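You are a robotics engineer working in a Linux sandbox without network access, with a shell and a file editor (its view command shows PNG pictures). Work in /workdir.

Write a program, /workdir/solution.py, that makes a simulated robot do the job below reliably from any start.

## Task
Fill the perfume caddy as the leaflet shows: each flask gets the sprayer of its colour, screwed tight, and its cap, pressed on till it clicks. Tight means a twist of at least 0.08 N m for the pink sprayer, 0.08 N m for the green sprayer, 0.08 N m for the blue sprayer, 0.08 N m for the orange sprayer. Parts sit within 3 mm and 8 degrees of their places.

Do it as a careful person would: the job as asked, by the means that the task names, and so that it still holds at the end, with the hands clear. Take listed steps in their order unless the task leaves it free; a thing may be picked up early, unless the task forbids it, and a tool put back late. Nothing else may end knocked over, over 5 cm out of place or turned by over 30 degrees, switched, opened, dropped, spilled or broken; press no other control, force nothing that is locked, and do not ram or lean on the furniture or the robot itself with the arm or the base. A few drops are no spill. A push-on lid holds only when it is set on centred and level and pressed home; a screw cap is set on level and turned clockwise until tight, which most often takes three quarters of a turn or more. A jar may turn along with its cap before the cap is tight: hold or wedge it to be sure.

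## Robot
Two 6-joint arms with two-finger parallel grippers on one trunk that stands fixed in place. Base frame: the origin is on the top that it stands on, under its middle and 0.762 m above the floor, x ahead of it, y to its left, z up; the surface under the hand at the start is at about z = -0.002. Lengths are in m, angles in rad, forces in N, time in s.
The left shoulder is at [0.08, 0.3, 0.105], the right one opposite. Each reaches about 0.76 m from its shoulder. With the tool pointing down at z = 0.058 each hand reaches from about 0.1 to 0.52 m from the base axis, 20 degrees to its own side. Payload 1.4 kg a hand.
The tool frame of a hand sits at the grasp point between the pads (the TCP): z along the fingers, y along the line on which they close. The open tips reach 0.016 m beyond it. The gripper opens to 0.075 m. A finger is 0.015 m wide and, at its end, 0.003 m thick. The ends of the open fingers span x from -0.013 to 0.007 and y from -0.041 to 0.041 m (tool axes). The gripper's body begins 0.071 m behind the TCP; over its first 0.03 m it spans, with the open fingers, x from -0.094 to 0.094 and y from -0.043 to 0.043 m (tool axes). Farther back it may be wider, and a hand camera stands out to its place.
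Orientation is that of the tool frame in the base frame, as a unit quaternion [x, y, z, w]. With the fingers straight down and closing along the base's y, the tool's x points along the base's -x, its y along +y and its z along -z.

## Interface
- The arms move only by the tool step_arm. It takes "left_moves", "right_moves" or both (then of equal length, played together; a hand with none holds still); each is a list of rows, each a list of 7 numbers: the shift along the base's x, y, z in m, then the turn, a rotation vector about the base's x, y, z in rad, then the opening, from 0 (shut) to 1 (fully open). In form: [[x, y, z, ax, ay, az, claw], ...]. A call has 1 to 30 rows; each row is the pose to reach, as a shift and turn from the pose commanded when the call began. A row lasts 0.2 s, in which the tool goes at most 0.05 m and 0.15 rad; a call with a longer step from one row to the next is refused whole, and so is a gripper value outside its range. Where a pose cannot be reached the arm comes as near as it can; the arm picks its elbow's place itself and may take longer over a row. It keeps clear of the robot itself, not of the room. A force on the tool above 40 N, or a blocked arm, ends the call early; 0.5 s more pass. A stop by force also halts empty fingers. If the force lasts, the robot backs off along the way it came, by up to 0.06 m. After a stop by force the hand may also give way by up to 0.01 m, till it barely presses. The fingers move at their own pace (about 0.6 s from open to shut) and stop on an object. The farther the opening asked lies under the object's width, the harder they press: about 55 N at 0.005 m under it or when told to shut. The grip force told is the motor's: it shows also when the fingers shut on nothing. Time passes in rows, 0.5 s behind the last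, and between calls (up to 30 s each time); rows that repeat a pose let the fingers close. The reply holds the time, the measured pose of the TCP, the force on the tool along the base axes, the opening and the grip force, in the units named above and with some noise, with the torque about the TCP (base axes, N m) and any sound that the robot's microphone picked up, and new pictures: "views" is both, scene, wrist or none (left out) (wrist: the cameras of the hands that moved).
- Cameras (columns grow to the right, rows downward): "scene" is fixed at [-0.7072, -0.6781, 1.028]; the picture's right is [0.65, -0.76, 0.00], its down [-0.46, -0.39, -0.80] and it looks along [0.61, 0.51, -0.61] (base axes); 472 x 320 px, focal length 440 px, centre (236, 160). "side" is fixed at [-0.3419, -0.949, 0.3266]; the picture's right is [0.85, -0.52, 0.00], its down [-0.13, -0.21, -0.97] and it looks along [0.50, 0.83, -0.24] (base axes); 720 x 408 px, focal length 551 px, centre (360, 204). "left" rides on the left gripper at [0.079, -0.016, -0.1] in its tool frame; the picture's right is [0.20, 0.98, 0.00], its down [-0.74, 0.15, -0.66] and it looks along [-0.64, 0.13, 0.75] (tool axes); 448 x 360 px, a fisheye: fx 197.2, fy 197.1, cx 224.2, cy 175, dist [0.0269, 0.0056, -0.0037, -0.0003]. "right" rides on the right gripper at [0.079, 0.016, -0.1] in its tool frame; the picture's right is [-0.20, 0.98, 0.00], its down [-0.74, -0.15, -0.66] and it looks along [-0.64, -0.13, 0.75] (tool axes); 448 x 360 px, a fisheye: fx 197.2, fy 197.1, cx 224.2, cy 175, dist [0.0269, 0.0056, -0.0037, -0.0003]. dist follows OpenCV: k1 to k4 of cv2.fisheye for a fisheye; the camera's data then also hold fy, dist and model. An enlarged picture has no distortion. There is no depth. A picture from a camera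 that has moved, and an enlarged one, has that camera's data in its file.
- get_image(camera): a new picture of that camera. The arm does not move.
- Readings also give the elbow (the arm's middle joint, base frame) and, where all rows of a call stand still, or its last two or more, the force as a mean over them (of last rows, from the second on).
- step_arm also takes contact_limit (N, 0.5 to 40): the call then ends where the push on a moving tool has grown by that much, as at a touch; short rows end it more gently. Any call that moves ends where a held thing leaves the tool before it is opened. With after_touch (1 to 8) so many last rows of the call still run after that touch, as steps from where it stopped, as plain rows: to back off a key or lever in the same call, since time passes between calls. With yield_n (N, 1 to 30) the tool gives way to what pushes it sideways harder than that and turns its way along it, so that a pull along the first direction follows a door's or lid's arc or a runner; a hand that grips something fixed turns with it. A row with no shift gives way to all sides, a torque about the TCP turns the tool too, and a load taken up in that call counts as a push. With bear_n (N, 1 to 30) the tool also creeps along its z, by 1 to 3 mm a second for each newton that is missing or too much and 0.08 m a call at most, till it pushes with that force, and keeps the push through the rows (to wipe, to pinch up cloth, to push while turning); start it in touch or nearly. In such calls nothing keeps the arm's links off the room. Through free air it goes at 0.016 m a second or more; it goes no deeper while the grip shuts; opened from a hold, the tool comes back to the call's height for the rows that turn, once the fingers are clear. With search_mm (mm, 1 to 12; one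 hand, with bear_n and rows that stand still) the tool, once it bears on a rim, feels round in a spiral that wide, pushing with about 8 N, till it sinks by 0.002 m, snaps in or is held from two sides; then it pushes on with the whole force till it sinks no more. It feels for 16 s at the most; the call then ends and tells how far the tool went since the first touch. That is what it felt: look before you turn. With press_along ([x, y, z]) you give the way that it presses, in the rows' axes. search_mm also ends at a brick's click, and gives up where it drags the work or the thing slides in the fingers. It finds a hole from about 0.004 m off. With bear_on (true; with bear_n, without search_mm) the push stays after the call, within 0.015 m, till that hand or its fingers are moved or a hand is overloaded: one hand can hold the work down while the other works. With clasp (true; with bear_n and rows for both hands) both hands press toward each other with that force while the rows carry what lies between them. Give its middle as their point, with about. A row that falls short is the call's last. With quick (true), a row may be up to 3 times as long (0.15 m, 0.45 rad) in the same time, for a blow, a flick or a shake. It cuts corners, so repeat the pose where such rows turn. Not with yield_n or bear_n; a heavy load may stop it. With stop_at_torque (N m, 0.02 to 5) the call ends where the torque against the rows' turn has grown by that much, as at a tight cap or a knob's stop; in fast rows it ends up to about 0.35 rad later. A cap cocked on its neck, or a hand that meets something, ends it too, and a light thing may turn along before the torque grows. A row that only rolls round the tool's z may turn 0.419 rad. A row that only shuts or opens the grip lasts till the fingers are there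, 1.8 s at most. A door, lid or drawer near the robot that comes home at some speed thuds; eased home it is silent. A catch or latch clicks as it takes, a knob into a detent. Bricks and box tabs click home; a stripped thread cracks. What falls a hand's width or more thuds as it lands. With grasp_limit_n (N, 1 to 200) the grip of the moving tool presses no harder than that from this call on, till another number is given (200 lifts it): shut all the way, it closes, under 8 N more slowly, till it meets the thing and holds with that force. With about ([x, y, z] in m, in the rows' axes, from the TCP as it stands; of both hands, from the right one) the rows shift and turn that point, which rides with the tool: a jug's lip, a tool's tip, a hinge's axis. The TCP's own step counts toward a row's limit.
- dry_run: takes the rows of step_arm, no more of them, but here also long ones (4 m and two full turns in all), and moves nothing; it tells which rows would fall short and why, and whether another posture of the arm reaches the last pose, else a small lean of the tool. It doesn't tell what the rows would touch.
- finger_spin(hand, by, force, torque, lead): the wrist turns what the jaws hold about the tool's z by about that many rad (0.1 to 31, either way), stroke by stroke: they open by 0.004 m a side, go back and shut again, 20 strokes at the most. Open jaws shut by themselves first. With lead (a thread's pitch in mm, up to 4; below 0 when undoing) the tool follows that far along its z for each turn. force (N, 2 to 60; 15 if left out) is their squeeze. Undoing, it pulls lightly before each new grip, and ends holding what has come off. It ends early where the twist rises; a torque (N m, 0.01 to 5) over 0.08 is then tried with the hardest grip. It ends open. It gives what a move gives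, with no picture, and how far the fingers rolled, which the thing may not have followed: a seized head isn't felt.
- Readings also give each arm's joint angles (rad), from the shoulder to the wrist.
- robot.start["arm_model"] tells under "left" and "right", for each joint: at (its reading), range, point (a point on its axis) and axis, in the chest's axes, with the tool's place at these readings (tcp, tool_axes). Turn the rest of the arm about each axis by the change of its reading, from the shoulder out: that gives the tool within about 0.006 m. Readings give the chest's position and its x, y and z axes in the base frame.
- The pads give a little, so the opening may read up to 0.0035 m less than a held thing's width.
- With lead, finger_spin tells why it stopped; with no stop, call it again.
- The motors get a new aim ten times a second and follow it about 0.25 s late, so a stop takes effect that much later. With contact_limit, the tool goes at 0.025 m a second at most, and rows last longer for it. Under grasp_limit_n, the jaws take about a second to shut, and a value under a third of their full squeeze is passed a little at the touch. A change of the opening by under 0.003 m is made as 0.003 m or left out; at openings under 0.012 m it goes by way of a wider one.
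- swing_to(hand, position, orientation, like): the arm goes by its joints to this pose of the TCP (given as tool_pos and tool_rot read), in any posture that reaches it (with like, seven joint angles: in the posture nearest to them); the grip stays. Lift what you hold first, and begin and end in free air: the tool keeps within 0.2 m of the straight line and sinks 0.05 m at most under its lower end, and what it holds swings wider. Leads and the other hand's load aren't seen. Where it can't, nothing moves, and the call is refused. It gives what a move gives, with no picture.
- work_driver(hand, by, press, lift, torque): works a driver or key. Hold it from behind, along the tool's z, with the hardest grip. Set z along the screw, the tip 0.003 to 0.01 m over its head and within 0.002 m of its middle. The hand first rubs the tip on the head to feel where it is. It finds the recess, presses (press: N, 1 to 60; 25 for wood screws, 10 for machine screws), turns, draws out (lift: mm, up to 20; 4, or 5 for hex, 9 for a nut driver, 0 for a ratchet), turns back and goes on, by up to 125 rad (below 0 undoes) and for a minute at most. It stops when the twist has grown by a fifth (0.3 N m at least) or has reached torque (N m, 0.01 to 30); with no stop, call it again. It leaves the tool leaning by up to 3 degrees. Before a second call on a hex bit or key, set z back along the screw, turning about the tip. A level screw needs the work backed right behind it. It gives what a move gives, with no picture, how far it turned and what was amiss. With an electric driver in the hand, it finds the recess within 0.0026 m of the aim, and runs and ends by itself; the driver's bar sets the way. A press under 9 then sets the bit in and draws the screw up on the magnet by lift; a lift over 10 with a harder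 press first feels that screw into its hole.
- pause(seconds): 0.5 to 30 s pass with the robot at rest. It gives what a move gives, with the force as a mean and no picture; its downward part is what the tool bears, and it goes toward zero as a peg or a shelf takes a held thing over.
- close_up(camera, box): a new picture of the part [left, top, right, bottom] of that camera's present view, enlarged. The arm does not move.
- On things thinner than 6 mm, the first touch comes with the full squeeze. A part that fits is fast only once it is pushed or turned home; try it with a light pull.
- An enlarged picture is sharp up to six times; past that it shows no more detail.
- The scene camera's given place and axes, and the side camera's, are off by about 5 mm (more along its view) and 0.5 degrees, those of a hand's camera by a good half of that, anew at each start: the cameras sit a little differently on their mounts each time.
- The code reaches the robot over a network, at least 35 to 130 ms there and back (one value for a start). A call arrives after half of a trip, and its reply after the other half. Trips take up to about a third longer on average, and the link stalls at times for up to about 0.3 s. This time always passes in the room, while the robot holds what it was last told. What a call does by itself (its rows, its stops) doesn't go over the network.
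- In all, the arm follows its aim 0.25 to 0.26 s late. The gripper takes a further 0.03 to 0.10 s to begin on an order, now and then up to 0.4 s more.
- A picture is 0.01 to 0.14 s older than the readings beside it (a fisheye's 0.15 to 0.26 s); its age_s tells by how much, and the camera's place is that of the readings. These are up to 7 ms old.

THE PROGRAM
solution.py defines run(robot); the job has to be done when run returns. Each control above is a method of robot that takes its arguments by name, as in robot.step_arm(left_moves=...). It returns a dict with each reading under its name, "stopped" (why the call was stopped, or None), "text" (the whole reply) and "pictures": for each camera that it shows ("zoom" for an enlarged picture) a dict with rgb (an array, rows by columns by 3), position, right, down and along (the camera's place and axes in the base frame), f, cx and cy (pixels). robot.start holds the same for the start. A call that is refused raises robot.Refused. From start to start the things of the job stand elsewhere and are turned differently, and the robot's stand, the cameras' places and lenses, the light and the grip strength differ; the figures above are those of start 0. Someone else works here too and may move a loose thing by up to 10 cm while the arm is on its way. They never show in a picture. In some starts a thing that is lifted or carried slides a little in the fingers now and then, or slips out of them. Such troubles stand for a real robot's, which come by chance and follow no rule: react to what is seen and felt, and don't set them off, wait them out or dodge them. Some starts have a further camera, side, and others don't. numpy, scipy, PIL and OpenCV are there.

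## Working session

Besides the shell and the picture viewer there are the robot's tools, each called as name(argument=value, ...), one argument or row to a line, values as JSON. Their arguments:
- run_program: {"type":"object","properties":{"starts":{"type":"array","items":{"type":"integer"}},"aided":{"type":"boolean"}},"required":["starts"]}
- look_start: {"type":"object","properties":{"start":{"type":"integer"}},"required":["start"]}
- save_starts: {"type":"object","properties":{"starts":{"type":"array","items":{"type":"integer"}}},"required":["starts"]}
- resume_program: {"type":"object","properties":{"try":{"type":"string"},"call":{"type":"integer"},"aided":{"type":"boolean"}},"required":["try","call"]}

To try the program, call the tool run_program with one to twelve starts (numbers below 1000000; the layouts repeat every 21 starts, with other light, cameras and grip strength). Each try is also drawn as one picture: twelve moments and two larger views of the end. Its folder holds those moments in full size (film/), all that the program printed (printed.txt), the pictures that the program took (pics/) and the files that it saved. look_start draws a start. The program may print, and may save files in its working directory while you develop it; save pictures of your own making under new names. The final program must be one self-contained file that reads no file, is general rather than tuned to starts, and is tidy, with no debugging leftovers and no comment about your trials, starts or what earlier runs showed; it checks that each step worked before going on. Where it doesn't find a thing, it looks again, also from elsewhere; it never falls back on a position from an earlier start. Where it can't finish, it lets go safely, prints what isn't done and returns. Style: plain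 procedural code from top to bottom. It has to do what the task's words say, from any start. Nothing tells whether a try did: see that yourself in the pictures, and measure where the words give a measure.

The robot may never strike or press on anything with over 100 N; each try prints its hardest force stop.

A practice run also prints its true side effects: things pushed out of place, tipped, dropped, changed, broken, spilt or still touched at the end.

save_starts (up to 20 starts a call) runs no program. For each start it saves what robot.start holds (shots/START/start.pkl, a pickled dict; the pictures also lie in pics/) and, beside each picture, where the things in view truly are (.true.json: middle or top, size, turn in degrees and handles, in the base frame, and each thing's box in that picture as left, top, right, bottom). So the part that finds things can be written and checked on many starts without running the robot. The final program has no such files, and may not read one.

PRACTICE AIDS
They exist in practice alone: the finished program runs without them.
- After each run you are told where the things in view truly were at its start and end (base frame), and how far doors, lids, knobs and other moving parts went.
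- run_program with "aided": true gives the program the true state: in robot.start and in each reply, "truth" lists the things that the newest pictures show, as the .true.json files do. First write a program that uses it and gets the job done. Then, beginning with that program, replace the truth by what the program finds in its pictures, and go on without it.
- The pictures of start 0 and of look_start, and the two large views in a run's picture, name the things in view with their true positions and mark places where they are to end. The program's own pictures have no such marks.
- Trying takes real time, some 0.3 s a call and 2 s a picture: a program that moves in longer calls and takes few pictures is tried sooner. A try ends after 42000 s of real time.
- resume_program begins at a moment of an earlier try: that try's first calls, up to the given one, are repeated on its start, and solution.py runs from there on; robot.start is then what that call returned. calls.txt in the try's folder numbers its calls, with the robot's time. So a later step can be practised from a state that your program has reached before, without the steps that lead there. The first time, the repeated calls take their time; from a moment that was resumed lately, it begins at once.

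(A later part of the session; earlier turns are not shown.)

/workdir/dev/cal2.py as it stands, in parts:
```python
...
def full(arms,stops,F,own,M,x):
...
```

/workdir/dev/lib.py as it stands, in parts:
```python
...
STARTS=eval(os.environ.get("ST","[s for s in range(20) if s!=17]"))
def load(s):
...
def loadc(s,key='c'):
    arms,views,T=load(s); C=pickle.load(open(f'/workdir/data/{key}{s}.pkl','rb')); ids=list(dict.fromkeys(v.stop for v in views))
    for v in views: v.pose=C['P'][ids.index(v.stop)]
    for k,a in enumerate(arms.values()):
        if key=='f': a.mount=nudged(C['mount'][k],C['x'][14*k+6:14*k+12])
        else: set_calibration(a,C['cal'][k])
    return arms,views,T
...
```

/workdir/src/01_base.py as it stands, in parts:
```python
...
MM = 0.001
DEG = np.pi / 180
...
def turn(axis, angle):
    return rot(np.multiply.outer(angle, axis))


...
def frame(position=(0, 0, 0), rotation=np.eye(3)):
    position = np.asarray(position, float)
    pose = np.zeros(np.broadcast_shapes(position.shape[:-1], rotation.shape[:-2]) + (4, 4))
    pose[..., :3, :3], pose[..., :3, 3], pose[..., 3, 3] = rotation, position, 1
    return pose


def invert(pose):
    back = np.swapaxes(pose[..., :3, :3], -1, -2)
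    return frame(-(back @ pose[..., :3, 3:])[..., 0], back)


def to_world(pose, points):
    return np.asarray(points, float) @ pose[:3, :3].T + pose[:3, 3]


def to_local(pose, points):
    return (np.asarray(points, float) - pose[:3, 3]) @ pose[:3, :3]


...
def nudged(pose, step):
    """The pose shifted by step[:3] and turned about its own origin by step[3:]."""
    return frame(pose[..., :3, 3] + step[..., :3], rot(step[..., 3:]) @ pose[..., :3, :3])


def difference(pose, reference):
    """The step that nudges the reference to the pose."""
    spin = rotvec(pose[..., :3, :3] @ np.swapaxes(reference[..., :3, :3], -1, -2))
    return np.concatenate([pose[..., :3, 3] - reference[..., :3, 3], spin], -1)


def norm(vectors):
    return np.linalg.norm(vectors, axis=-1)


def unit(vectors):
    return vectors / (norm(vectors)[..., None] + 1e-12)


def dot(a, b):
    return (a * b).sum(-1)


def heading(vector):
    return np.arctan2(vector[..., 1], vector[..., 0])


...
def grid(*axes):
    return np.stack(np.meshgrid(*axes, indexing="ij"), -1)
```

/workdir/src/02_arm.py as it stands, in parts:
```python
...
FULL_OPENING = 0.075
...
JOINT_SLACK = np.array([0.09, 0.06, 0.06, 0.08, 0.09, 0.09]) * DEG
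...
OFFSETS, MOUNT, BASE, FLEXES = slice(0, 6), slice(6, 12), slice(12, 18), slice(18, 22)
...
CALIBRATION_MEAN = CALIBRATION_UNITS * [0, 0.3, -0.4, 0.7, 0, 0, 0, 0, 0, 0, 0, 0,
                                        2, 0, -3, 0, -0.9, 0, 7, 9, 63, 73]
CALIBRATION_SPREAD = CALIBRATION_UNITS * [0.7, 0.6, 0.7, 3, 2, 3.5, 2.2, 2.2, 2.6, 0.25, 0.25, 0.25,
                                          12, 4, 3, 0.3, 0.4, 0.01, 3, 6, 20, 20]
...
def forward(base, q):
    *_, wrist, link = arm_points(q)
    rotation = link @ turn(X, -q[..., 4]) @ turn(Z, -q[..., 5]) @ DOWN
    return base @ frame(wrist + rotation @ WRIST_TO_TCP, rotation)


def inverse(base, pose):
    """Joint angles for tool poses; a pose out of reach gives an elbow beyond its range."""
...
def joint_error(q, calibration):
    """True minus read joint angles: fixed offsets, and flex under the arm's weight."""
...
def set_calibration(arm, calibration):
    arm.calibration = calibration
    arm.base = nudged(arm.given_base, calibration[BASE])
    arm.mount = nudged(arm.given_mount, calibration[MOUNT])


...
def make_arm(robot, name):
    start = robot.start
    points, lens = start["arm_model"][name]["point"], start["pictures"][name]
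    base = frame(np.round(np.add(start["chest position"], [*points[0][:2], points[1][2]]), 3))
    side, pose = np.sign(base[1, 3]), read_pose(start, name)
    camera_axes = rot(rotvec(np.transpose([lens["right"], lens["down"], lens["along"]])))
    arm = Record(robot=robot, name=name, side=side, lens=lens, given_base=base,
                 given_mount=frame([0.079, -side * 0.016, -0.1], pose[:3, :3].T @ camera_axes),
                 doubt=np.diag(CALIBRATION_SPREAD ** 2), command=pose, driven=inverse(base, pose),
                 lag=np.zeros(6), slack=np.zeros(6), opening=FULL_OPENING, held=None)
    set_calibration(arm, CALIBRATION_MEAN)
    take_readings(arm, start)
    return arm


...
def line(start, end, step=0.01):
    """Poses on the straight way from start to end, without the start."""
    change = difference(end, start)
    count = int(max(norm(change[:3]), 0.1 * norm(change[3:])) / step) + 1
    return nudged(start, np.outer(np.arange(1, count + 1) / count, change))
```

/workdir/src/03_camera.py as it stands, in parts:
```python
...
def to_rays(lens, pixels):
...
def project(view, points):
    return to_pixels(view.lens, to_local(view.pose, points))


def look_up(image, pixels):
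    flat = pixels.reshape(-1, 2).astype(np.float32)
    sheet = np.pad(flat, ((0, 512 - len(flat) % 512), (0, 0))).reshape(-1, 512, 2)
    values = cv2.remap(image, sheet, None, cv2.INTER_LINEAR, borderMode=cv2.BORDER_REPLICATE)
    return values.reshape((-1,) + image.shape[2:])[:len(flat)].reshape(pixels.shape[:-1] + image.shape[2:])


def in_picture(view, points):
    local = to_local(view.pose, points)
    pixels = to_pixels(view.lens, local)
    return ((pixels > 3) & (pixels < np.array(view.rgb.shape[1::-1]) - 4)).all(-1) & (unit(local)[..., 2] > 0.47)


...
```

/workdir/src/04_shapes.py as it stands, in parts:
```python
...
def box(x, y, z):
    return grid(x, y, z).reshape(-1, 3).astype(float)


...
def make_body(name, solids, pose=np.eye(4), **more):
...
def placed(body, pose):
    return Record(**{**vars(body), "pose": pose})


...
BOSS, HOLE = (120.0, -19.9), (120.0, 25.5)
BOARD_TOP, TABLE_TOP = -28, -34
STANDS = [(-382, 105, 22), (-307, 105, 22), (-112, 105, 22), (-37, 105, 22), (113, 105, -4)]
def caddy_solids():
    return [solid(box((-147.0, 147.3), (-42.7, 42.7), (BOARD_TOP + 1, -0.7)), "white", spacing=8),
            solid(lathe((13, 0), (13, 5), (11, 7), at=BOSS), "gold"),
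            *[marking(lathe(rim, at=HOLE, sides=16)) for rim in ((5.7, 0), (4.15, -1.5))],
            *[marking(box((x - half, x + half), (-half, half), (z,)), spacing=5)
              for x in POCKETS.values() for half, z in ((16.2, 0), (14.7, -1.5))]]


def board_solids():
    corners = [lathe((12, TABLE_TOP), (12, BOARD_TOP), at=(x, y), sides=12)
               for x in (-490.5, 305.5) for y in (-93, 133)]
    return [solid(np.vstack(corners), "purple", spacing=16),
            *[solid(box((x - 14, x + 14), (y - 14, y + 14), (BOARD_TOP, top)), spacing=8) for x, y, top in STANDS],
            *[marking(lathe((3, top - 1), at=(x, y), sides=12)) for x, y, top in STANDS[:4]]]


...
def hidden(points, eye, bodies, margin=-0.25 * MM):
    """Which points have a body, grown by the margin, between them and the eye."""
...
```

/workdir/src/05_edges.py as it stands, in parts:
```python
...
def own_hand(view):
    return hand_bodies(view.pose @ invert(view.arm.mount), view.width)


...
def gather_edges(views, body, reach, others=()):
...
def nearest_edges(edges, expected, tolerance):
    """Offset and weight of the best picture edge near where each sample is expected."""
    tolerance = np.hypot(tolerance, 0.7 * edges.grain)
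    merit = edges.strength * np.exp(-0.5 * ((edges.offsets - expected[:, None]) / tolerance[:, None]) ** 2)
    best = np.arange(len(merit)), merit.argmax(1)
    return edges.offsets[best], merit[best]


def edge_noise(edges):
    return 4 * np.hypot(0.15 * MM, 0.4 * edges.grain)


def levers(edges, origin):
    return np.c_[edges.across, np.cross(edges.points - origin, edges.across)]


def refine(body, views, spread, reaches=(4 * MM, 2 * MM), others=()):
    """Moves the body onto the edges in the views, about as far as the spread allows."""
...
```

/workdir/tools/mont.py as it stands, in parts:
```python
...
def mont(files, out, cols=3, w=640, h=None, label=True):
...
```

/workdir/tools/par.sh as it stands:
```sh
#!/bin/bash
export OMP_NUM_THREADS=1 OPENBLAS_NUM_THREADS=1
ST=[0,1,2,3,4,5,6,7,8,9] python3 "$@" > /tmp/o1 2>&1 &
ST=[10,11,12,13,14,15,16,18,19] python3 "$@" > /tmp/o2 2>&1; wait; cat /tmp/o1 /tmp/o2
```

View /tmp/m.png

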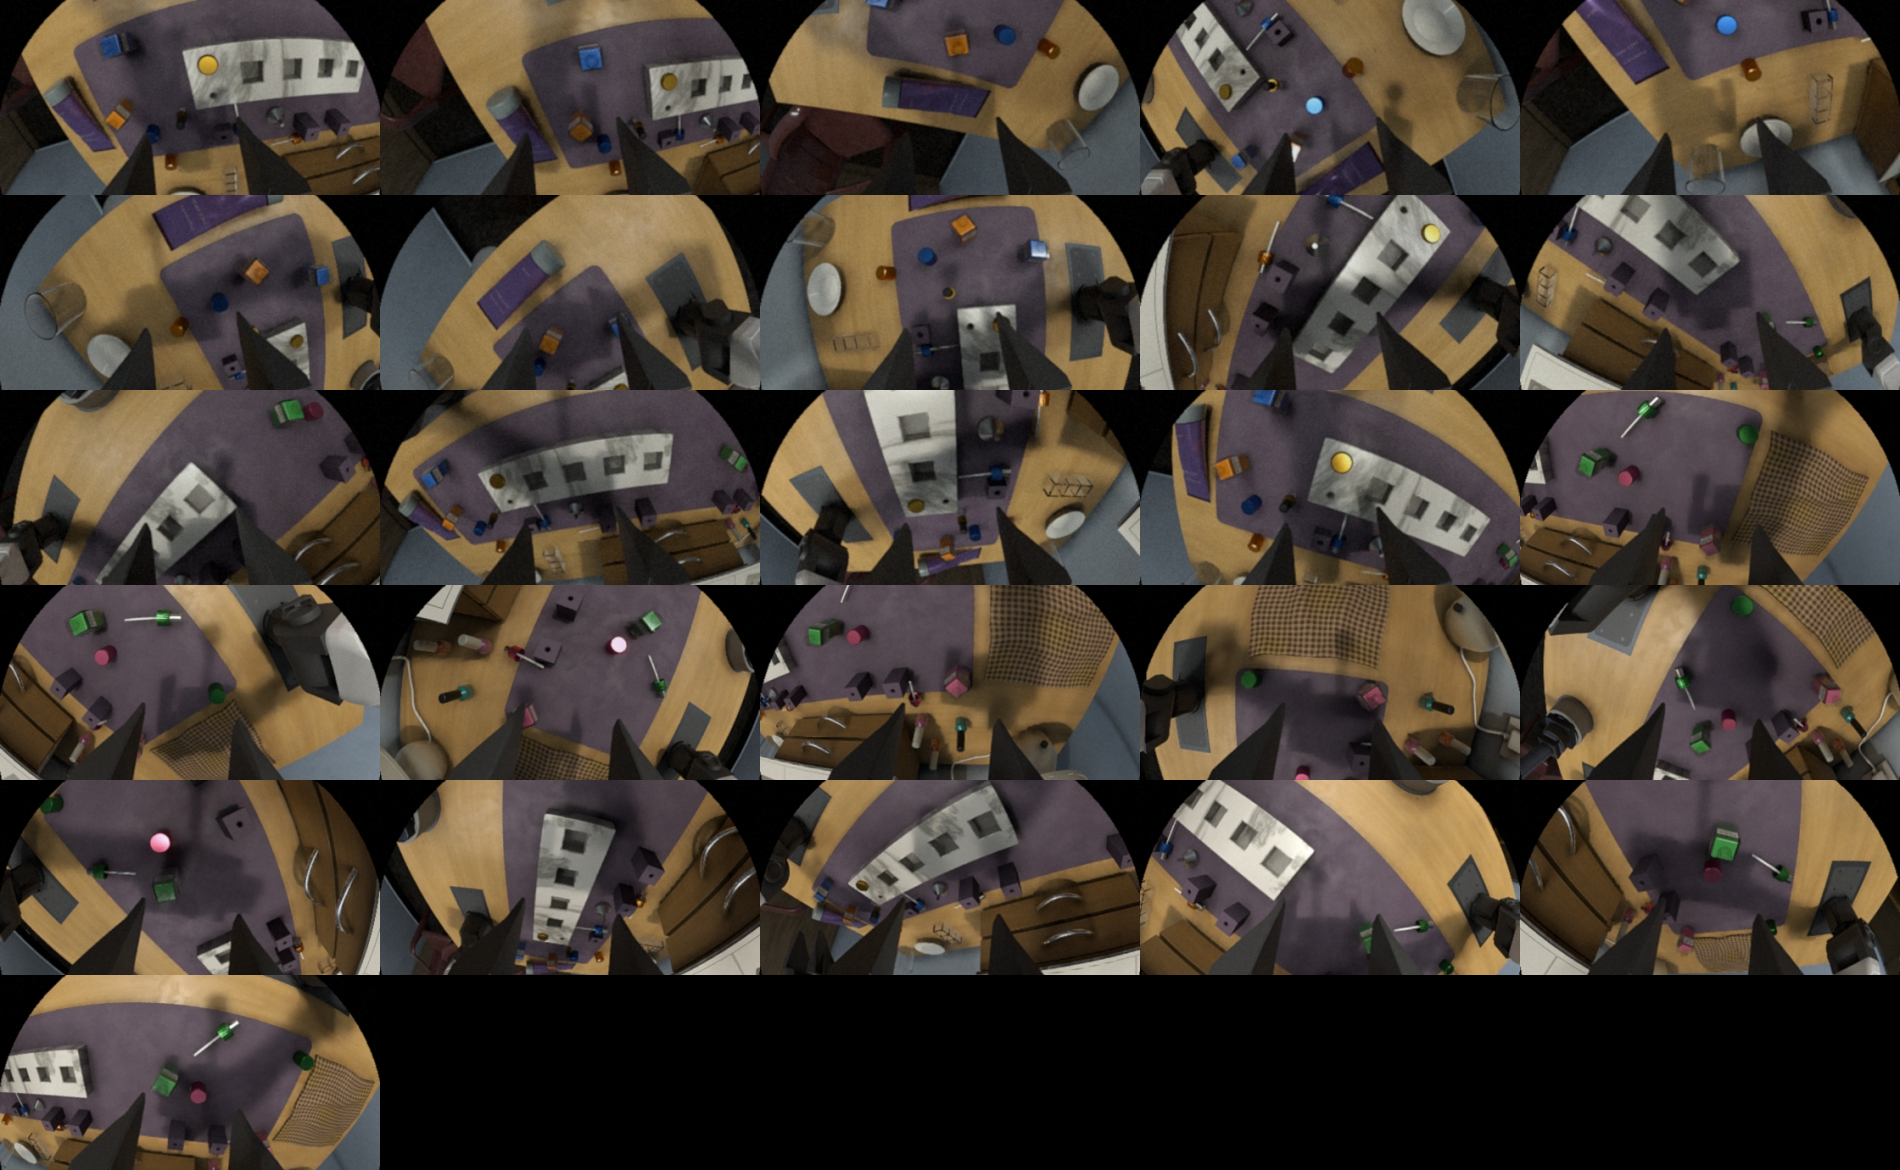

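```bash
cd /workdir && python3 - <<'E'
import re
s=open('src/02_arm.py').read()
s=s.replace("""                 doubt=np.diag(CALIBRATION_SPREAD ** 2), command=pose, driven=inverse(base, pose),
                 lag=np.zeros(6), slack=np.zeros(6), opening=FULL_OPENING, held=None)""","""                 belief=CALIBRATION_MEAN, doubt=np.diag(CALIBRATION_SPREAD ** 2), command=pose,
                 driven=inverse(base, pose), lag=np.zeros(6), slack=np.zeros(6), opening=FULL_OPENING, held=None)""")
open('src/02_arm.py','w').write(s)
E
cat > src/06_calibration.py <<'E'


# ---------------------------------------------------------------- calibration

def make_stop(arm, views):
    """Pictures taken from one posture."""
    return Record(arm=arm, q=arm.driven, slack=np.zeros(6), views=views)


def camera_pose(stop, calibration):
    q = stop.q + stop.slack + joint_error(stop.q, calibration)
    return forward(nudged(stop.arm.given_base, calibration[BASE]), q) @ nudged(stop.arm.given_mount, calibration[MOUNT])


def place_cameras(stops):
    for stop in stops:
        stop.pose = camera_pose(stop, stop.arm.calibration)
        for view in stop.views:
            view.pose = stop.pose


def linearise(stops):
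    """How the cameras move with the arms' calibrations and the stops' joint slacks."""
    place_cameras(stops)
    arms, size = list({stop.arm.name: stop.arm for stop in stops}.values()), len(CALIBRATION_MEAN)
    shared, own = [], []
    for stop in stops:
        moved = np.array([camera_pose(stop, stop.arm.calibration + step) for step in 1e-6 * np.eye(size)])
        slopes = difference(moved, stop.pose).T / 1e-6
        shared.append([slopes * (arm is stop.arm) for arm in arms])
        own.append(slopes[:, OFFSETS])
    doubt = block_diag(*[arm.doubt for arm in arms], *[np.diag(JOINT_SLACK ** 2)] * len(stops))
    return Record(arms=arms, stops=stops, slopes=np.c_[np.block(shared), block_diag(*own)], prior=np.linalg.inv(doubt))


def adjust(chain, weight, pull):
    """One least-squares step, given the normal equations for the cameras' poses."""
    away = np.concatenate([arm.calibration - arm.belief for arm in chain.arms] + [stop.slack for stop in chain.stops])
    chain.doubt = np.linalg.inv(chain.slopes.T @ weight @ chain.slopes + chain.prior)
    away += chain.doubt @ (chain.slopes.T @ pull - chain.prior @ away)
    shared, own = np.split(away, [-6 * len(chain.stops)])
    for arm, change in zip(chain.arms, np.split(shared, len(chain.arms))):
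        set_calibration(arm, arm.belief + change)
    for stop, slack in zip(chain.stops, own.reshape(-1, 6)):
        stop.slack = slack
    place_cameras(chain.stops)


def adopt(chain):
    for arm, own in zip(chain.arms, np.arange(2 * len(CALIBRATION_MEAN)).reshape(2, -1)):
        arm.belief, arm.doubt = arm.calibration, chain.doubt[np.ix_(own, own)]


def features(view):
    """Distinctive spots, as rows of a ray, its uncertainty and a descriptor."""
    sift = cv2.SIFT_create(550, contrastThreshold=0.02, enable_precise_upscale=True)
    spots, looks = sift.detectAndCompute(cv2.cvtColor(view.rgb, cv2.COLOR_RGB2GRAY), None)
    if not len(spots):
        return np.zeros((0, 132), np.float32)
    rays, size = to_rays(view.lens, np.array([spot.pt for spot in spots])), np.array([spot.size for spot in spots])
    ends = to_world(view.pose, 0.3 * rays)
    usable = in_picture(view, ends) & (size < 0.05 * view.lens["f"])
    usable &= ~hidden(ends, view.pose[:3, 3], own_hand(view), 6 * MM)
    rows = np.c_[rays, (0.15 + 0.06 * size) / view.lens["f"], np.sqrt(looks / looks.sum(1, keepdims=True))]
    return rows[usable].astype(np.float32)


def match_stops(stops):
    """Pairs of rays from different stops that seem to show the same spot."""
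    spots = [np.vstack([features(view) for view in stop.views]) for stop in stops]
    first, pairs = np.cumsum([0] + [len(rows) for rows in spots]), []
    for i, j in zip(*np.triu_indices(len(stops), 1)):
        if len(spots[i]) and len(spots[j]):
            likeness = spots[i][:, 4:] @ spots[j][:, 4:].T
            own, best = np.arange(len(likeness)), likeness.argmax(1)
            mutual, top = likeness.argmax(0)[best] == own, likeness.max(1)
            likeness[own, best] = 0
            pairs.append(np.c_[first[i] + own, first[j] + best][mutual & (1 - top < 0.62 * (1 - likeness.max(1)))])
    pairs, rows = np.vstack(pairs).T, np.vstack(spots)
    return Record(stop=np.searchsorted(first, pairs, "right") - 1, rays=rows[pairs, :3], noise=np.hypot(*rows[pairs, 3]),
                  repeats=np.bincount(pairs.ravel())[pairs].mean(0))


def meeting_terms(stops, matches, tolerance):
    """Normal equations for camera steps that make matched rays meet."""
    poses = np.array([stop.pose for stop in stops])[matches.stop]
    a, b = (poses[..., :3, :3] @ matches.rays[..., None])[..., 0]
    apart = poses[1, :, :3, 3] - poses[0, :, :3, 3]
    scale = np.hypot(norm(np.cross(a, apart)), norm(np.cross(b, apart)))[:, None] / np.sqrt(2)
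    normal = np.cross(a, b) / scale
    miss = dot(normal, apart)
    normal -= unit(apart) * dot(normal, unit(apart))[:, None]
    slopes, row = np.zeros((len(miss), len(stops), 6)), np.arange(len(miss))
    slopes[row, matches.stop[0]] = np.c_[-normal, np.cross(a, np.cross(b, apart)) / scale]
    slopes[row, matches.stop[1]] = np.c_[normal, np.cross(b, np.cross(apart, a)) / scale]
    slopes, noise = slopes.reshape(len(miss), -1), np.hypot(matches.noise, tolerance)
    weighted = slopes.T / (noise + miss ** 2 / noise / 4) ** 2 / matches.repeats
    return weighted @ slopes, -weighted @ miss


def align_stops(stops, matches):
    for tolerances in np.geomspace(0.06, 0.0003, 18).reshape(2, -1):
        chain = linearise(stops)
        for tolerance in tolerances:
            adjust(chain, *meeting_terms(stops, matches, tolerance))


def align_to_rig(stops, rig, reaches, matches=None, others=()):
    """Adjusts the calibrations till the rig's edges lie on those in the pictures."""
    chain = linearise(stops)
    for reach in reaches:
        seen = [(stop.pose, gather_edges(stop.views, rig, reach, others)) for stop in stops]
        for tolerance in np.geomspace(0.5, 0.12, 6) * reach:
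            weights, pulls, merits = np.zeros((len(stops), 6, 6)), np.zeros((len(stops), 6)), [0.0]
            for k, (pose, edges) in enumerate(seen):
                if edges is not None:
                    slopes = -levers(edges, pose[:3, 3])
                    expected = slopes @ difference(stops[k].pose, pose)
                    offsets, merit = nearest_edges(edges, expected, tolerance)
                    weighted = slopes.T * merit / edge_noise(edges) ** 2
                    weights[k], pulls[k] = weighted @ slopes, weighted @ (offsets - expected)
                    merits.extend(merit)
            weight, pull = meeting_terms(stops, matches, 0) if matches else (0, 0)
            adjust(chain, weight + block_diag(*weights), pull + pulls.ravel())
    chain.support, chain.samples = np.mean(merits), len(merits)
    return chain


def colours_at(views, points):
    """Colours that the views show at the points; NaN where a view doesn't show them."""
    colours = np.full((len(views), len(points), 3), np.nan, np.float32)
    for row, view in zip(colours, views):
        shown = in_picture(view, points)
        shown[shown] = ~hidden(points[shown], view.pose[:3, 3], own_hand(view), 2 * MM)
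        row[shown] = look_up(view.rgb, project(view, points[shown]))
    return colours


def find_rig(views):
    """The caddy with its board: a white bar on a dark ground. Returns it and how well it fits."""
    cell = 4 * MM
    places = grid(np.arange(0.05, 0.65, cell), np.arange(-0.6, 0.6, cell), [-0.005 - TABLE_TOP * MM])[:, :, 0]
    whiteness = np.ma.median(np.ma.masked_invalid(colours_at(views, places.reshape(-1, 3)).min(-1)), 0)
    whiteness = np.log(15 + whiteness.filled(np.ma.median(whiteness))).reshape(places.shape[:2])
    around, yaws, scores = grid(*[np.arange(-45, 46) * cell] * 2, [0])[:, :, 0], np.arange(0, 180, 2) * DEG, []
    for yaw in yaws:
        beyond = (np.abs(around @ turn(Z, yaw))[..., :2] - np.array(CADDY_HALF) * MM).max(-1)
        inside, rim = beyond < 0, (beyond >= 0) & (beyond < 0.02)
        scores.append(cv2.filter2D(whiteness, -1, inside / inside.sum() - rim / rim.sum()))
    best = np.unravel_index(np.argmax(scores), np.shape(scores))
    model = make_body("caddy", caddy_solids() + board_solids())
    rigs = [placed(model, frame(places[best[1:]], turn(Z, yaws[best[0]] + way))) for way in (0, np.pi)]
    fits = [refine(rig, views, np.array([0.01, 0.01, 0.01, 0.01, 0.01, 0.03]), (0.016, 0.008, 0.004)) for rig in rigs]
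    rig = rigs[np.argmax(fits)]
    return placed(rig, frame(rig.pose[:3, 3], turn(Z, heading(rig.pose[:3, 0])))), max(fits)
E
python3 - <<'E'
s=open('/workdir/src/04_shapes.py').read()
s=s.replace("BOARD_TOP, TABLE_TOP = -28, -34","CADDY_HALF, BOARD_TOP, TABLE_TOP = (147.15, 42.7), -28, -34")
s=s.replace("box((-147.0, 147.3), (-42.7, 42.7), (BOARD_TOP + 1, -0.7))","box(*np.outer(CADDY_HALF, (-1, 1)), (BOARD_TOP + 1, -0.7))")
open('/workdir/src/04_shapes.py','w').write(s)
E
cat > dev/cal4.py <<'E'
# production calibration on the stored surveys -> data/gN.pkl
exec(open('/workdir/dev/lib.py').read())
for s in STARTS:
    arms,views,T=load(s); stops={}
    for v in views:
        v.arm.driven=v.q; st=stops.setdefault(v.stop,make_stop(v.arm,[]))
        if v.tag in('wide','tile'): st.views.append(v)
    stops=list(stops.values()); t=[time.time()]
    M=match_stops(stops); t.append(time.time()); align_stops(stops,M); t.append(time.time())
    rig,fit=find_rig([st.views[0] for st in stops]); t.append(time.time())
    ch=align_to_rig(stops,rig,(8*MM,5*MM,3*MM),M); adopt(ch); t.append(time.time())
    F=pickle.load(open(f'/workdir/data/f{s}.pkl','rb')); P=np.array([st.pose for st in stops]); d=difference(invert(rig.pose)@P,invert(F['rig'])@F['P'])
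    print(s,'fit %.2f sup %.2f'%(fit,ch.support),np.sqrt((d[:,:3]**2).mean(0))*1000,np.sqrt((d[:,3:]**2).mean(0))/DEG,'rig',difference(rig.pose,F['true'])[[0,1,2,5]]*[1000,1000,1000,57],'slack',np.std([st.slack for st in stops],0)/DEG,np.diff(t).round(1),flush=True)
    pickle.dump(dict(P=P,rig=rig.pose,cal=[a.calibration for a in arms.values()],doubt=[a.doubt for a in arms.values()],f2g=rig.pose@invert(F['rig']),t2g=rig.pose@invert(F['true'])),open(f'/workdir/data/g{s}.pkl','wb'))
E
tools/par.sh dev/cal4.py
```

```text
0 fit 0.71 sup 0.73 [0.65 0.99 0.65] [0.2  0.14 0.09] rig [-4.08 -1.72  0.18  0.37] slack [0.04 0.02 0.02 0.04 0.04 0.03] [5.  0.7 2.3 1.6]
1 fit 0.67 sup 0.71 [0.84 1.14 0.66] [0.24 0.18 0.08] rig [-8.01 -0.09  1.9  -0.36] slack [0.06 0.03 0.03 0.05 0.06 0.05] [5.3 0.8 2.4 1.6]
2 fit 0.66 sup 0.69 [0.71 0.87 0.47] [0.21 0.14 0.09] rig [8.88 3.63 0.99 0.84] slack [0.04 0.02 0.02 0.06 0.05 0.05] [4.9 0.8 2.4 1.5]
3 fit 0.66 sup 0.70 [0.59 0.62 0.59] [0.15 0.14 0.06] rig [ 5.19  1.51 -1.76  0.24] slack [0.04 0.02 0.02 0.05 0.04 0.05] [4.9 0.8 2.4 1.5]
4 fit 0.63 sup 0.68 [0.49 0.87 0.4 ] [0.18 0.1  0.07] rig [-0.33 -2.09  0.54 -0.82] slack [0.04 0.03 0.02 0.05 0.05 0.04] [5.7 0.9 2.6 1.6]
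5 fit 0.65 sup 0.70 [0.82 1.19 0.85] [0.26 0.17 0.07] rig [ 1.49  1.15 -0.14 -0.14] slack [0.05 0.02 0.02 0.07 0.07 0.04] [4.7 0.7 2.3 1.8]
6 fit 0.63 sup 0.68 [0.5  0.62 0.48] [0.15 0.1  0.04] rig [4.79 0.41 2.33 0.59] slack [0.04 0.02 0.02 0.05 0.04 0.03] [5.2 0.8 2.4 1.6]
7 fit 0.63 sup 0.69 [0.67 0.64 0.54] [0.15 0.14 0.05] rig [ 5.63  0.05 -2.13  0.23] slack [0.05 0.02 0.02 0.05 0.03 0.03] [4.9 0.8 2.5 1.8]
8 fit 0.62 sup 0.68 [0.46 0.59 0.29] [0.13 0.1  0.04] rig [ 7.36  5.11 -0.18  0.08] slack [0.03 0.02 0.02 0.06 0.06 0.05] [4.8 0.8 2.5 1.8]
9 fit 0.69 sup 0.71 [0.4  0.86 0.48] [0.18 0.1  0.06] rig [-4.08  1.31 -0.07  0.07] slack [0.03 0.02 0.02 0.06 0.05 0.03] [4.2 0.7 2.4 1.6]
10 fit 0.65 sup 0.69 [0.67 0.8  0.48] [0.15 0.13 0.07] rig [-8.68 -2.41  1.46  0.3 ] slack [0.03 0.02 0.02 0.04 0.04 0.04] [5.3 0.7 2.4 1.6]
11 fit 0.64 sup 0.68 [0.74 0.56 0.48] [0.13 0.15 0.03] rig [ 6.69 -0.44 -0.73  0.34] slack [0.04 0.03 0.02 0.06 0.05 0.04] [6.4 0.8 2.5 2. ]
12 fit 0.65 sup 0.69 [1.06 0.73 0.63] [0.17 0.22 0.07] rig [ 5.97  1.2  -1.77  0.22] slack [0.04 0.02 0.02 0.05 0.03 0.04] [5.1 0.8 2.5 1.6]
13 fit 0.66 sup 0.71 [0.47 0.97 0.47] [0.2  0.1  0.06] rig [ 0.61  2.05  1.87 -0.16] slack [0.04 0.02 0.02 0.05 0.06 0.04] [5.2 0.8 2.4 1.8]
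14 fit 0.68 sup 0.71 [0.68 1.03 0.66] [0.21 0.16 0.06] rig [-5.58 -1.4   0.95 -0.76] slack [0.03 0.02 0.02 0.05 0.05 0.04] [5.2 0.8 2.4 1.7]
15 fit 0.69 sup 0.73 [0.6  0.62 0.5 ] [0.13 0.11 0.08] rig [-8.35 -1.71 -0.88 -0.18] slack [0.04 0.02 0.02 0.05 0.04 0.04] [3.8 0.7 2.5 1.8]
16 fit 0.70 sup 0.72 [0.62 0.58 0.37] [0.12 0.11 0.07] rig [ 6.48 -0.28 -0.49 -0.06] slack [0.03 0.02 0.02 0.04 0.04 0.04] [4.8 0.8 2.2 1.8]
18 fit 0.65 sup 0.68 [0.52 1.03 0.6 ] [0.22 0.12 0.04] rig [-0.55  1.63 -0.43  0.58] slack [0.04 0.03 0.02 0.04 0.05 0.04] [4.2 0.8 2.4 1.8]
19 fit 0.69 sup 0.71 [0.7  0.82 0.53] [0.19 0.14 0.05] rig [-9.31  2.38  0.02 -0.12] slack [0.04 0.03 0.02 0.04 0.04 0.04] [5.1 0.7 2.5 1.8]
```

```bash
cd /workdir
cat >> dev/lib.py <<'E'
SOL=dict(flask=flask_solids,sprayer=sprayer_solids,cap=cap_solids,funnel=funnel_solids,dropper=dropper_solids)
def loadg(s):
    arms,views,T=loadc(s,'g'); G=pickle.load(open(f'/workdir/data/g{s}.pkl','rb'))
    rig=make_body('caddy',caddy_solids()+board_solids(),G['rig'])
    ref={n:G['f2g']@p for n,p in pickle.load(open(f'/workdir/data/p{s}.pkl','rb')).items()}
    for t in T.values(): t['at']=to_world(G['t2g'],t['centre'])
    return Record(arms=arms,views=views,T=T,rig=rig,ref=ref,t2g=G['t2g'],start=arms['left'].robot.start)
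E
cat > /tmp/a.py <<'E'
exec(open('/workdir/dev/lib.py').read())
for s in (0,21,1,22):
    arms,views,T=load(s)
    print(s,[(n,t['centre'][:2]) for n,t in list(T.items())[:3]])
D=loadg(0)
for n,t in list(D.T.items())[13:]: print(n,{k:v for k,v in t.items() if k not in('name','at')})
ims=[]
for s in STARTS:
    D=loadg(s); ims.append(D.start['pictures']['scene']['rgb'][20:220,110:400,::-1])
    print(s,[(n[:8],(to_local(D.rig.pose,t['at'])[:2]*1000).round().tolist(),round(t['yaw']-heading(D.rig.pose[:3,0])/DEG)) for n,t in list(D.T.items())[14:] if 'caddy' not in n])
mont(ims,'/tmp/m.png',5,380)
E
python3 /tmp/a.py
```

```text
0 [('pink scent flask', [0.311, 0.293]), ('green scent flask', [0.28, 0.167]), ('blue scent flask', [0.432, -0.437])]
21 [('pink scent flask', [0.311, 0.293]), ('green scent flask', [0.28, 0.167]), ('blue scent flask', [0.432, -0.437])]
1 [('pink scent flask', [0.249, 0.294]), ('green scent flask', [0.269, 0.123]), ('blue scent flask', [0.264, -0.464])]
22 [('pink scent flask', [0.249, 0.294]), ('green scent flask', [0.269, 0.123]), ('blue scent flask', [0.264, -0.464])]
orange flask cap {'centre': [0.254, -0.454, 0.017], 'size': [0.025, 0.024, 0.028], 'yaw': -147.0, 'tilt': 0, 'foot_top_z': [0.004, 0.031]}
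lipstick stand {'centre': [0.55, -0.256, 0.013], 'size': [0.032, 0.098, 0.03], 'yaw': 91.0, 'tilt': 0, 'foot_top_z': [-0.002, 0.028]}
perfume caddy {'centre': [0.299, -0.155, 0.021], 'size': [0.295, 0.086, 0.035], 'yaw': -89.0, 'tilt': 0, 'foot_top_z': [0.004, 0.039]}
checked cloth {'centre': [0.301, 0.477, 0.001], 'corners': [[0.396, 0.583, 0.003], [0.188, 0.572, 0.0], [0.201, 0.362, 0.001], [0.407, 0.369, 0.001]], 'top_z': 0.008, 'own_corners': [[0.201, 0.362, 0.001], [0.407, 0.369, 0.001], [0.396, 0.583, 0.003], [0.188, 0.572, 0.0]], 'lies_open': 0.98}
face wash tube cap {'centre': [0.255, -0.518, 0.03], 'size': [0.05, 0.05, 0.024], 'yaw': 89.0, 'tilt': 79, 'foot_top_z': [0.003, 0.057]}
face wash tube {'centre': [0.337, -0.519, 0.014], 'size': [0.068, 0.05, 0.166], 'yaw': 89.0, 'tilt': 79, 'foot_top_z': [-0.027, 0.055]}
purple work board {'centre': [0.317, -0.062, 0.026], 'size': [0.82, 0.25, 0.056], 'yaw': -89.0, 'tilt': 0, 'foot_top_z': [-0.002, 0.054]}
nail polish cap0.25 {'centre': [0.497, 0.252, 0.043], 'size': [0.016, 0.015, 0.07], 'yaw': -92.0, 'tilt': 0, 'foot_top_z': [0.008, 0.078]}
nail polish cap0.33 {'centre': [0.505, 0.333, 0.043], 'size': [0.016, 0.015, 0.07], 'yaw': -83.0, 'tilt': 0, 'foot_top_z': [0.008, 0.078]}Traceback (most recent call last):
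  File "/tmp/a.py", line 10, in <module>
    print(s,[(n[:8],(to_local(D.rig.pose,t['at'])[:2]*1000).round().tolist(),round(t['yaw']-heading(D.rig.pose[:3,0])/DEG)) for n,t in list(D.T.items())[14:] if 'caddy' not in n])
                                                                                   ~^^^^^^^
KeyError: 'yaw'
```

View /tmp/m.png

```text
The path /tmp/m.png does not exist. Please provide a valid path.
```

```bash
cd /workdir && cat > /tmp/a.py <<'E'
exec(open('/workdir/dev/lib.py').read())
ims=[]
for s in STARTS:
    D=loadg(s); ims.append(D.start['pictures']['scene']['rgb'][20:220,110:400,::-1])
    print(s,(D.rig.pose[:2,3]*1000).round(),round(heading(D.rig.pose[:3,0])/DEG),[(n[:4],*(to_local(D.rig.pose,t['at'])[:2]*1000).round().astype(int).tolist()) for n,t in sorted(list(D.T.items())[14:]) if n[:4] in('lips','nail') or n=='face wash tube'])
mont(ims,'/tmp/m.png',5,380)
E
python3 /tmp/a.py
```

```text
0 [ 295. -157.] -89 [('face', 365, 32), ('lips', 105, 249), ('nail', -403, 205), ('nail', -484, 214)]
1 [ 262. -181.] -96 [('face', 364, 27), ('lips', 109, 248), ('nail', -482, 221)]
2 [ 301. -153.] -90 [('face', 365, 31), ('nail', -405, 205), ('nail', -485, 215)]
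3 [ 312. -155.] -89 [('face', 365, 29), ('nail', -403, 208), ('nail', -483, 217)]
4 [ 264. -160.] -92 [('face', 365, 26), ('lips', 109, 248), ('nail', -402, 210), ('nail', -482, 221)]
5 [ 272. -176.] -95 [('face', 365, 26), ('lips', 109, 247), ('nail', -402, 209), ('nail', -482, 220)]
6 [ 313. -151.] -89 [('face', 365, 31), ('nail', -404, 205), ('nail', -404, 205), ('nail', -484, 214)]
7 [ 321. -153.] -86 [('face', 364, 30), ('nail', -404, 206), ('nail', -483, 215)]
8 [ 273. -136.] -88 [('face', 364, 26), ('nail', -402, 210), ('nail', -482, 221)]
9 [ 304. -154.] -89 [('face', 365, 26), ('nail', -401, 210), ('nail', -481, 221)]
10 [ 307. -145.] -86 [('face', 365, 31), ('nail', -404, 206), ('nail', -483, 214)]
11 [ 276. -204.] -97 [('face', 364, 31), ('lips', 106, 249), ('nail', -484, 216)]
12 [ 280. -171.] -95 [('face', 364, 28), ('lips', 107, 248), ('nail', -403, 208), ('nail', -483, 218)]
13 [ 265. -159.] -91 [('face', 365, 26), ('nail', -402, 210), ('nail', -482, 220)]
14 [ 283. -149.] -91 [('face', 364, 29), ('nail', -403, 208), ('nail', -483, 218)]
15 [ 303. -149.] -87 [('face', 364, 31), ('nail', -404, 204), ('nail', -484, 214)]
16 [ 306. -160.] -90 [('face', 365, 31), ('nail', -404, 206), ('nail', -484, 215)]
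18 [ 290. -184.] -94 [('face', 365, 31), ('nail', -485, 215)]
19 [ 263. -169.] -94 [('face', 365, 27), ('nail', -401, 211), ('nail', -481, 221)]
```

View /tmp/m.png

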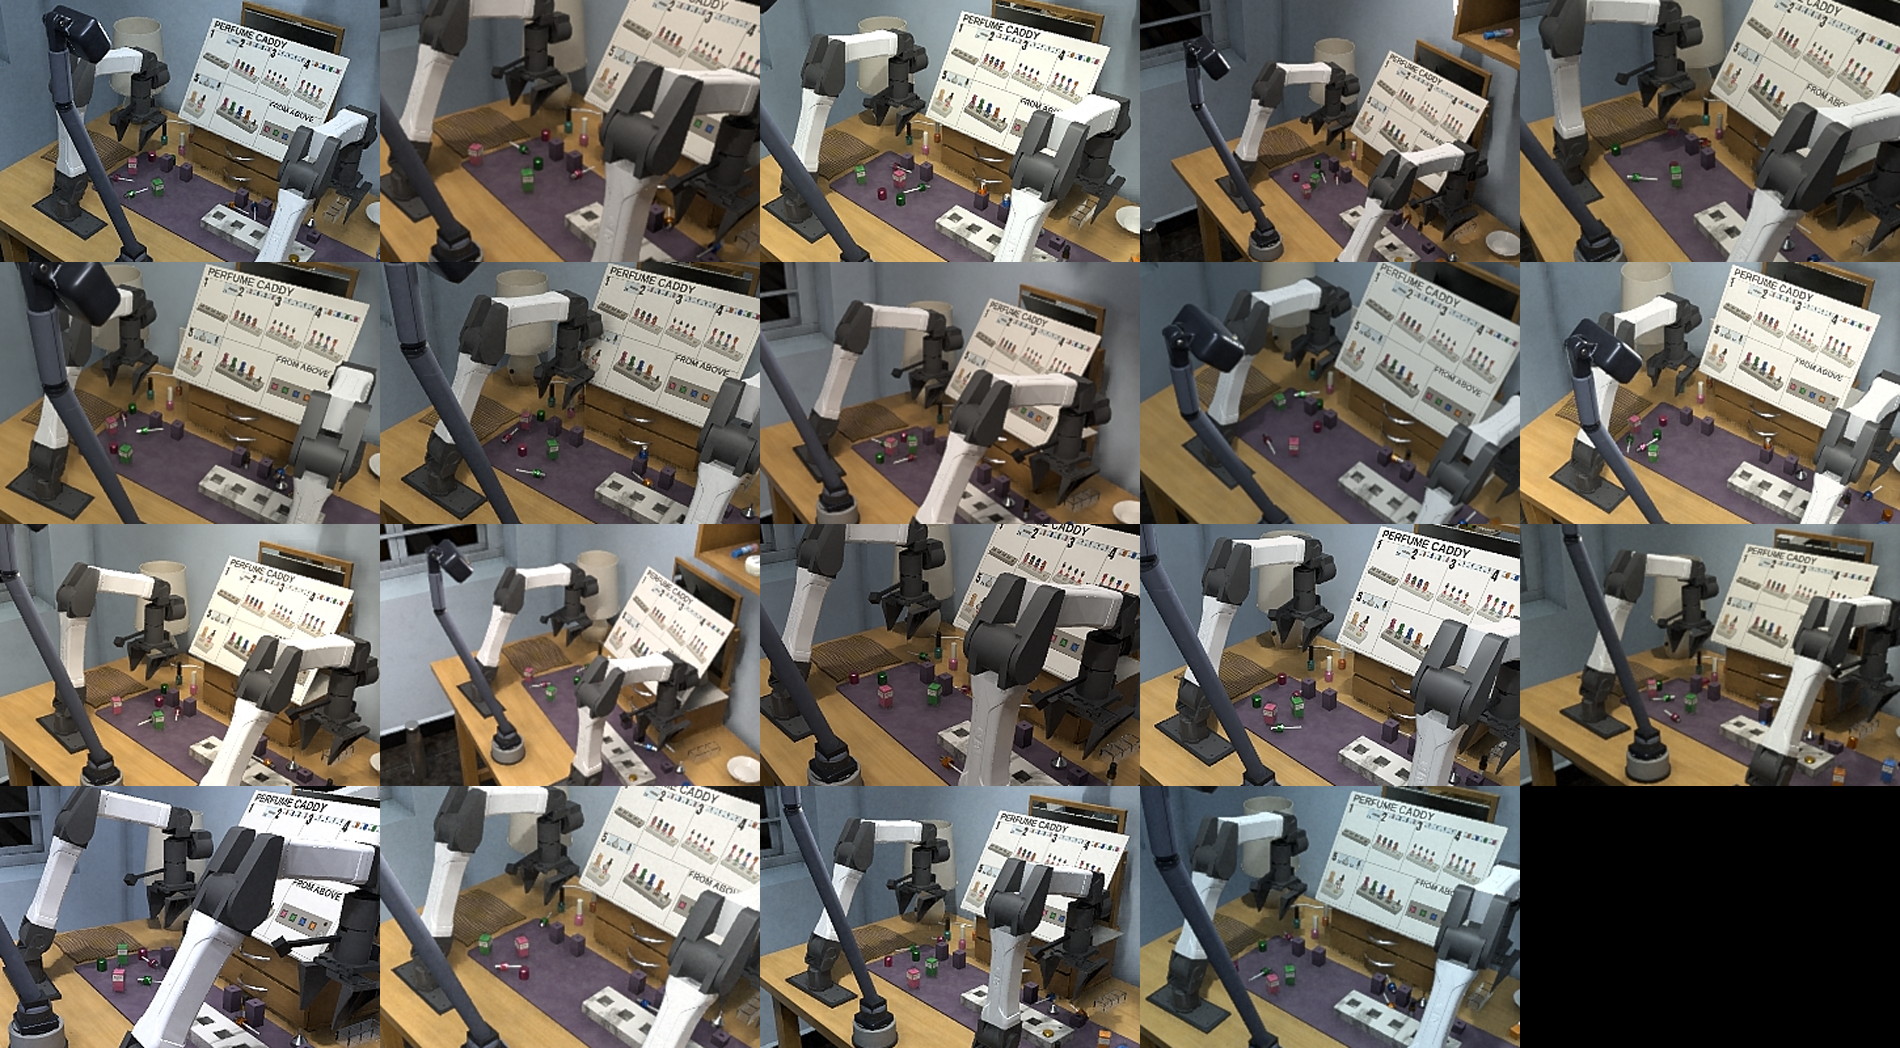

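```bash
cd /workdir && cat > /tmp/a.py <<'E'
exec(open('/workdir/dev/lib.py').read())
# triangulate SIFT matches over many starts, in the rig frame
PT=[]
for s in STARTS:
    D=loadg(s); stops={}
    for v in D.views:
        st=stops.setdefault(v.stop,Record(views=[],pose=v.pose))
        if v.tag in('wide','tile'): st.views.append(v)
    stops=list(stops.values()); M=match_stops(stops)
    P=np.array([st.pose for st in stops])[M.stop]; a,b=(P[...,:3,:3]@M.rays[...,None])[...,0]; t=P[1,:,:3,3]-P[0,:,:3,3]; n=np.cross(a,b)
    u=dot(np.cross(t,b),n)/dot(n,n); w=dot(np.cross(t,a),n)/dot(n,n); miss=np.abs(dot(t,unit(n)))
    ok=(miss<.0008)&(u>.05)&(w>.05)&(norm(n)>.15)
    p=to_local(D.rig.pose,(P[0,:,:3,3]+u[:,None]*a)[ok]); p[:,1]-=to_local(D.rig.pose,[t for n,t in sorted(D.T.items()) if 'nail' in n][-1]['at'])[1]-.217
    PT.append(p)
pickle.dump(np.vstack(PT),open(f'/tmp/pt{STARTS[0]}.pkl','wb'))
E
tools/par.sh /tmp/a.py; cat > /tmp/b.py <<'E'
import pickle,numpy as np,cv2
P=np.vstack([pickle.load(open(f'/tmp/pt{k}.pkl','rb')) for k in(0,10)])*1000
def plot(a,b,c,xr,yr,sc):
    im=np.zeros((int((yr[1]-yr[0])*sc),int((xr[1]-xr[0])*sc),3),np.uint8)
    for x in range(xr[0],xr[1],50): cv2.line(im,(int((x-xr[0])*sc),0),(int((x-xr[0])*sc),9999),(45,45,45)); cv2.putText(im,str(x),(int((x-xr[0])*sc),12),0,.4,(255,255,255))
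    for y in range(yr[0],yr[1],50): cv2.line(im,(0,int((yr[1]-y)*sc)),(9999,int((yr[1]-y)*sc)),(45,45,45)); cv2.putText(im,str(y),(0,int((yr[1]-y)*sc)),0,.4,(255,255,255))
    col=cv2.applyColorMap(np.clip(c*255,0,255).astype(np.uint8),cv2.COLORMAP_TURBO)[:,0]
    for x,y,k in zip(a,b,col): cv2.circle(im,(int((x-xr[0])*sc),int((yr[1]-y)*sc)),1,k.tolist(),-1)
    return im
P=P[(np.abs(P)<900).all(1)]
m=P[:,2]>-24; A=plot(P[m,0],P[m,1],(P[m,2]+60)/250,(-750,450),(-150,450),1.5)
m=(P[:,0]>-330)&(P[:,0]<30)&(P[:,1]>130); B=plot(P[m,1],P[m,2],(P[m,0]+400)/500,(100,400),(-50,250),2)
m=(P[:,1]>130)&(P[:,1]<300); C=plot(P[m,0],P[m,2],(P[m,1]-120)/150,(-450,150),(-50,250),2)
cv2.imwrite('/tmp/m.png',np.vstack([A,np.hstack([B,C])]))
E
python3 /tmp/b.py
```

```text
(no output)
```

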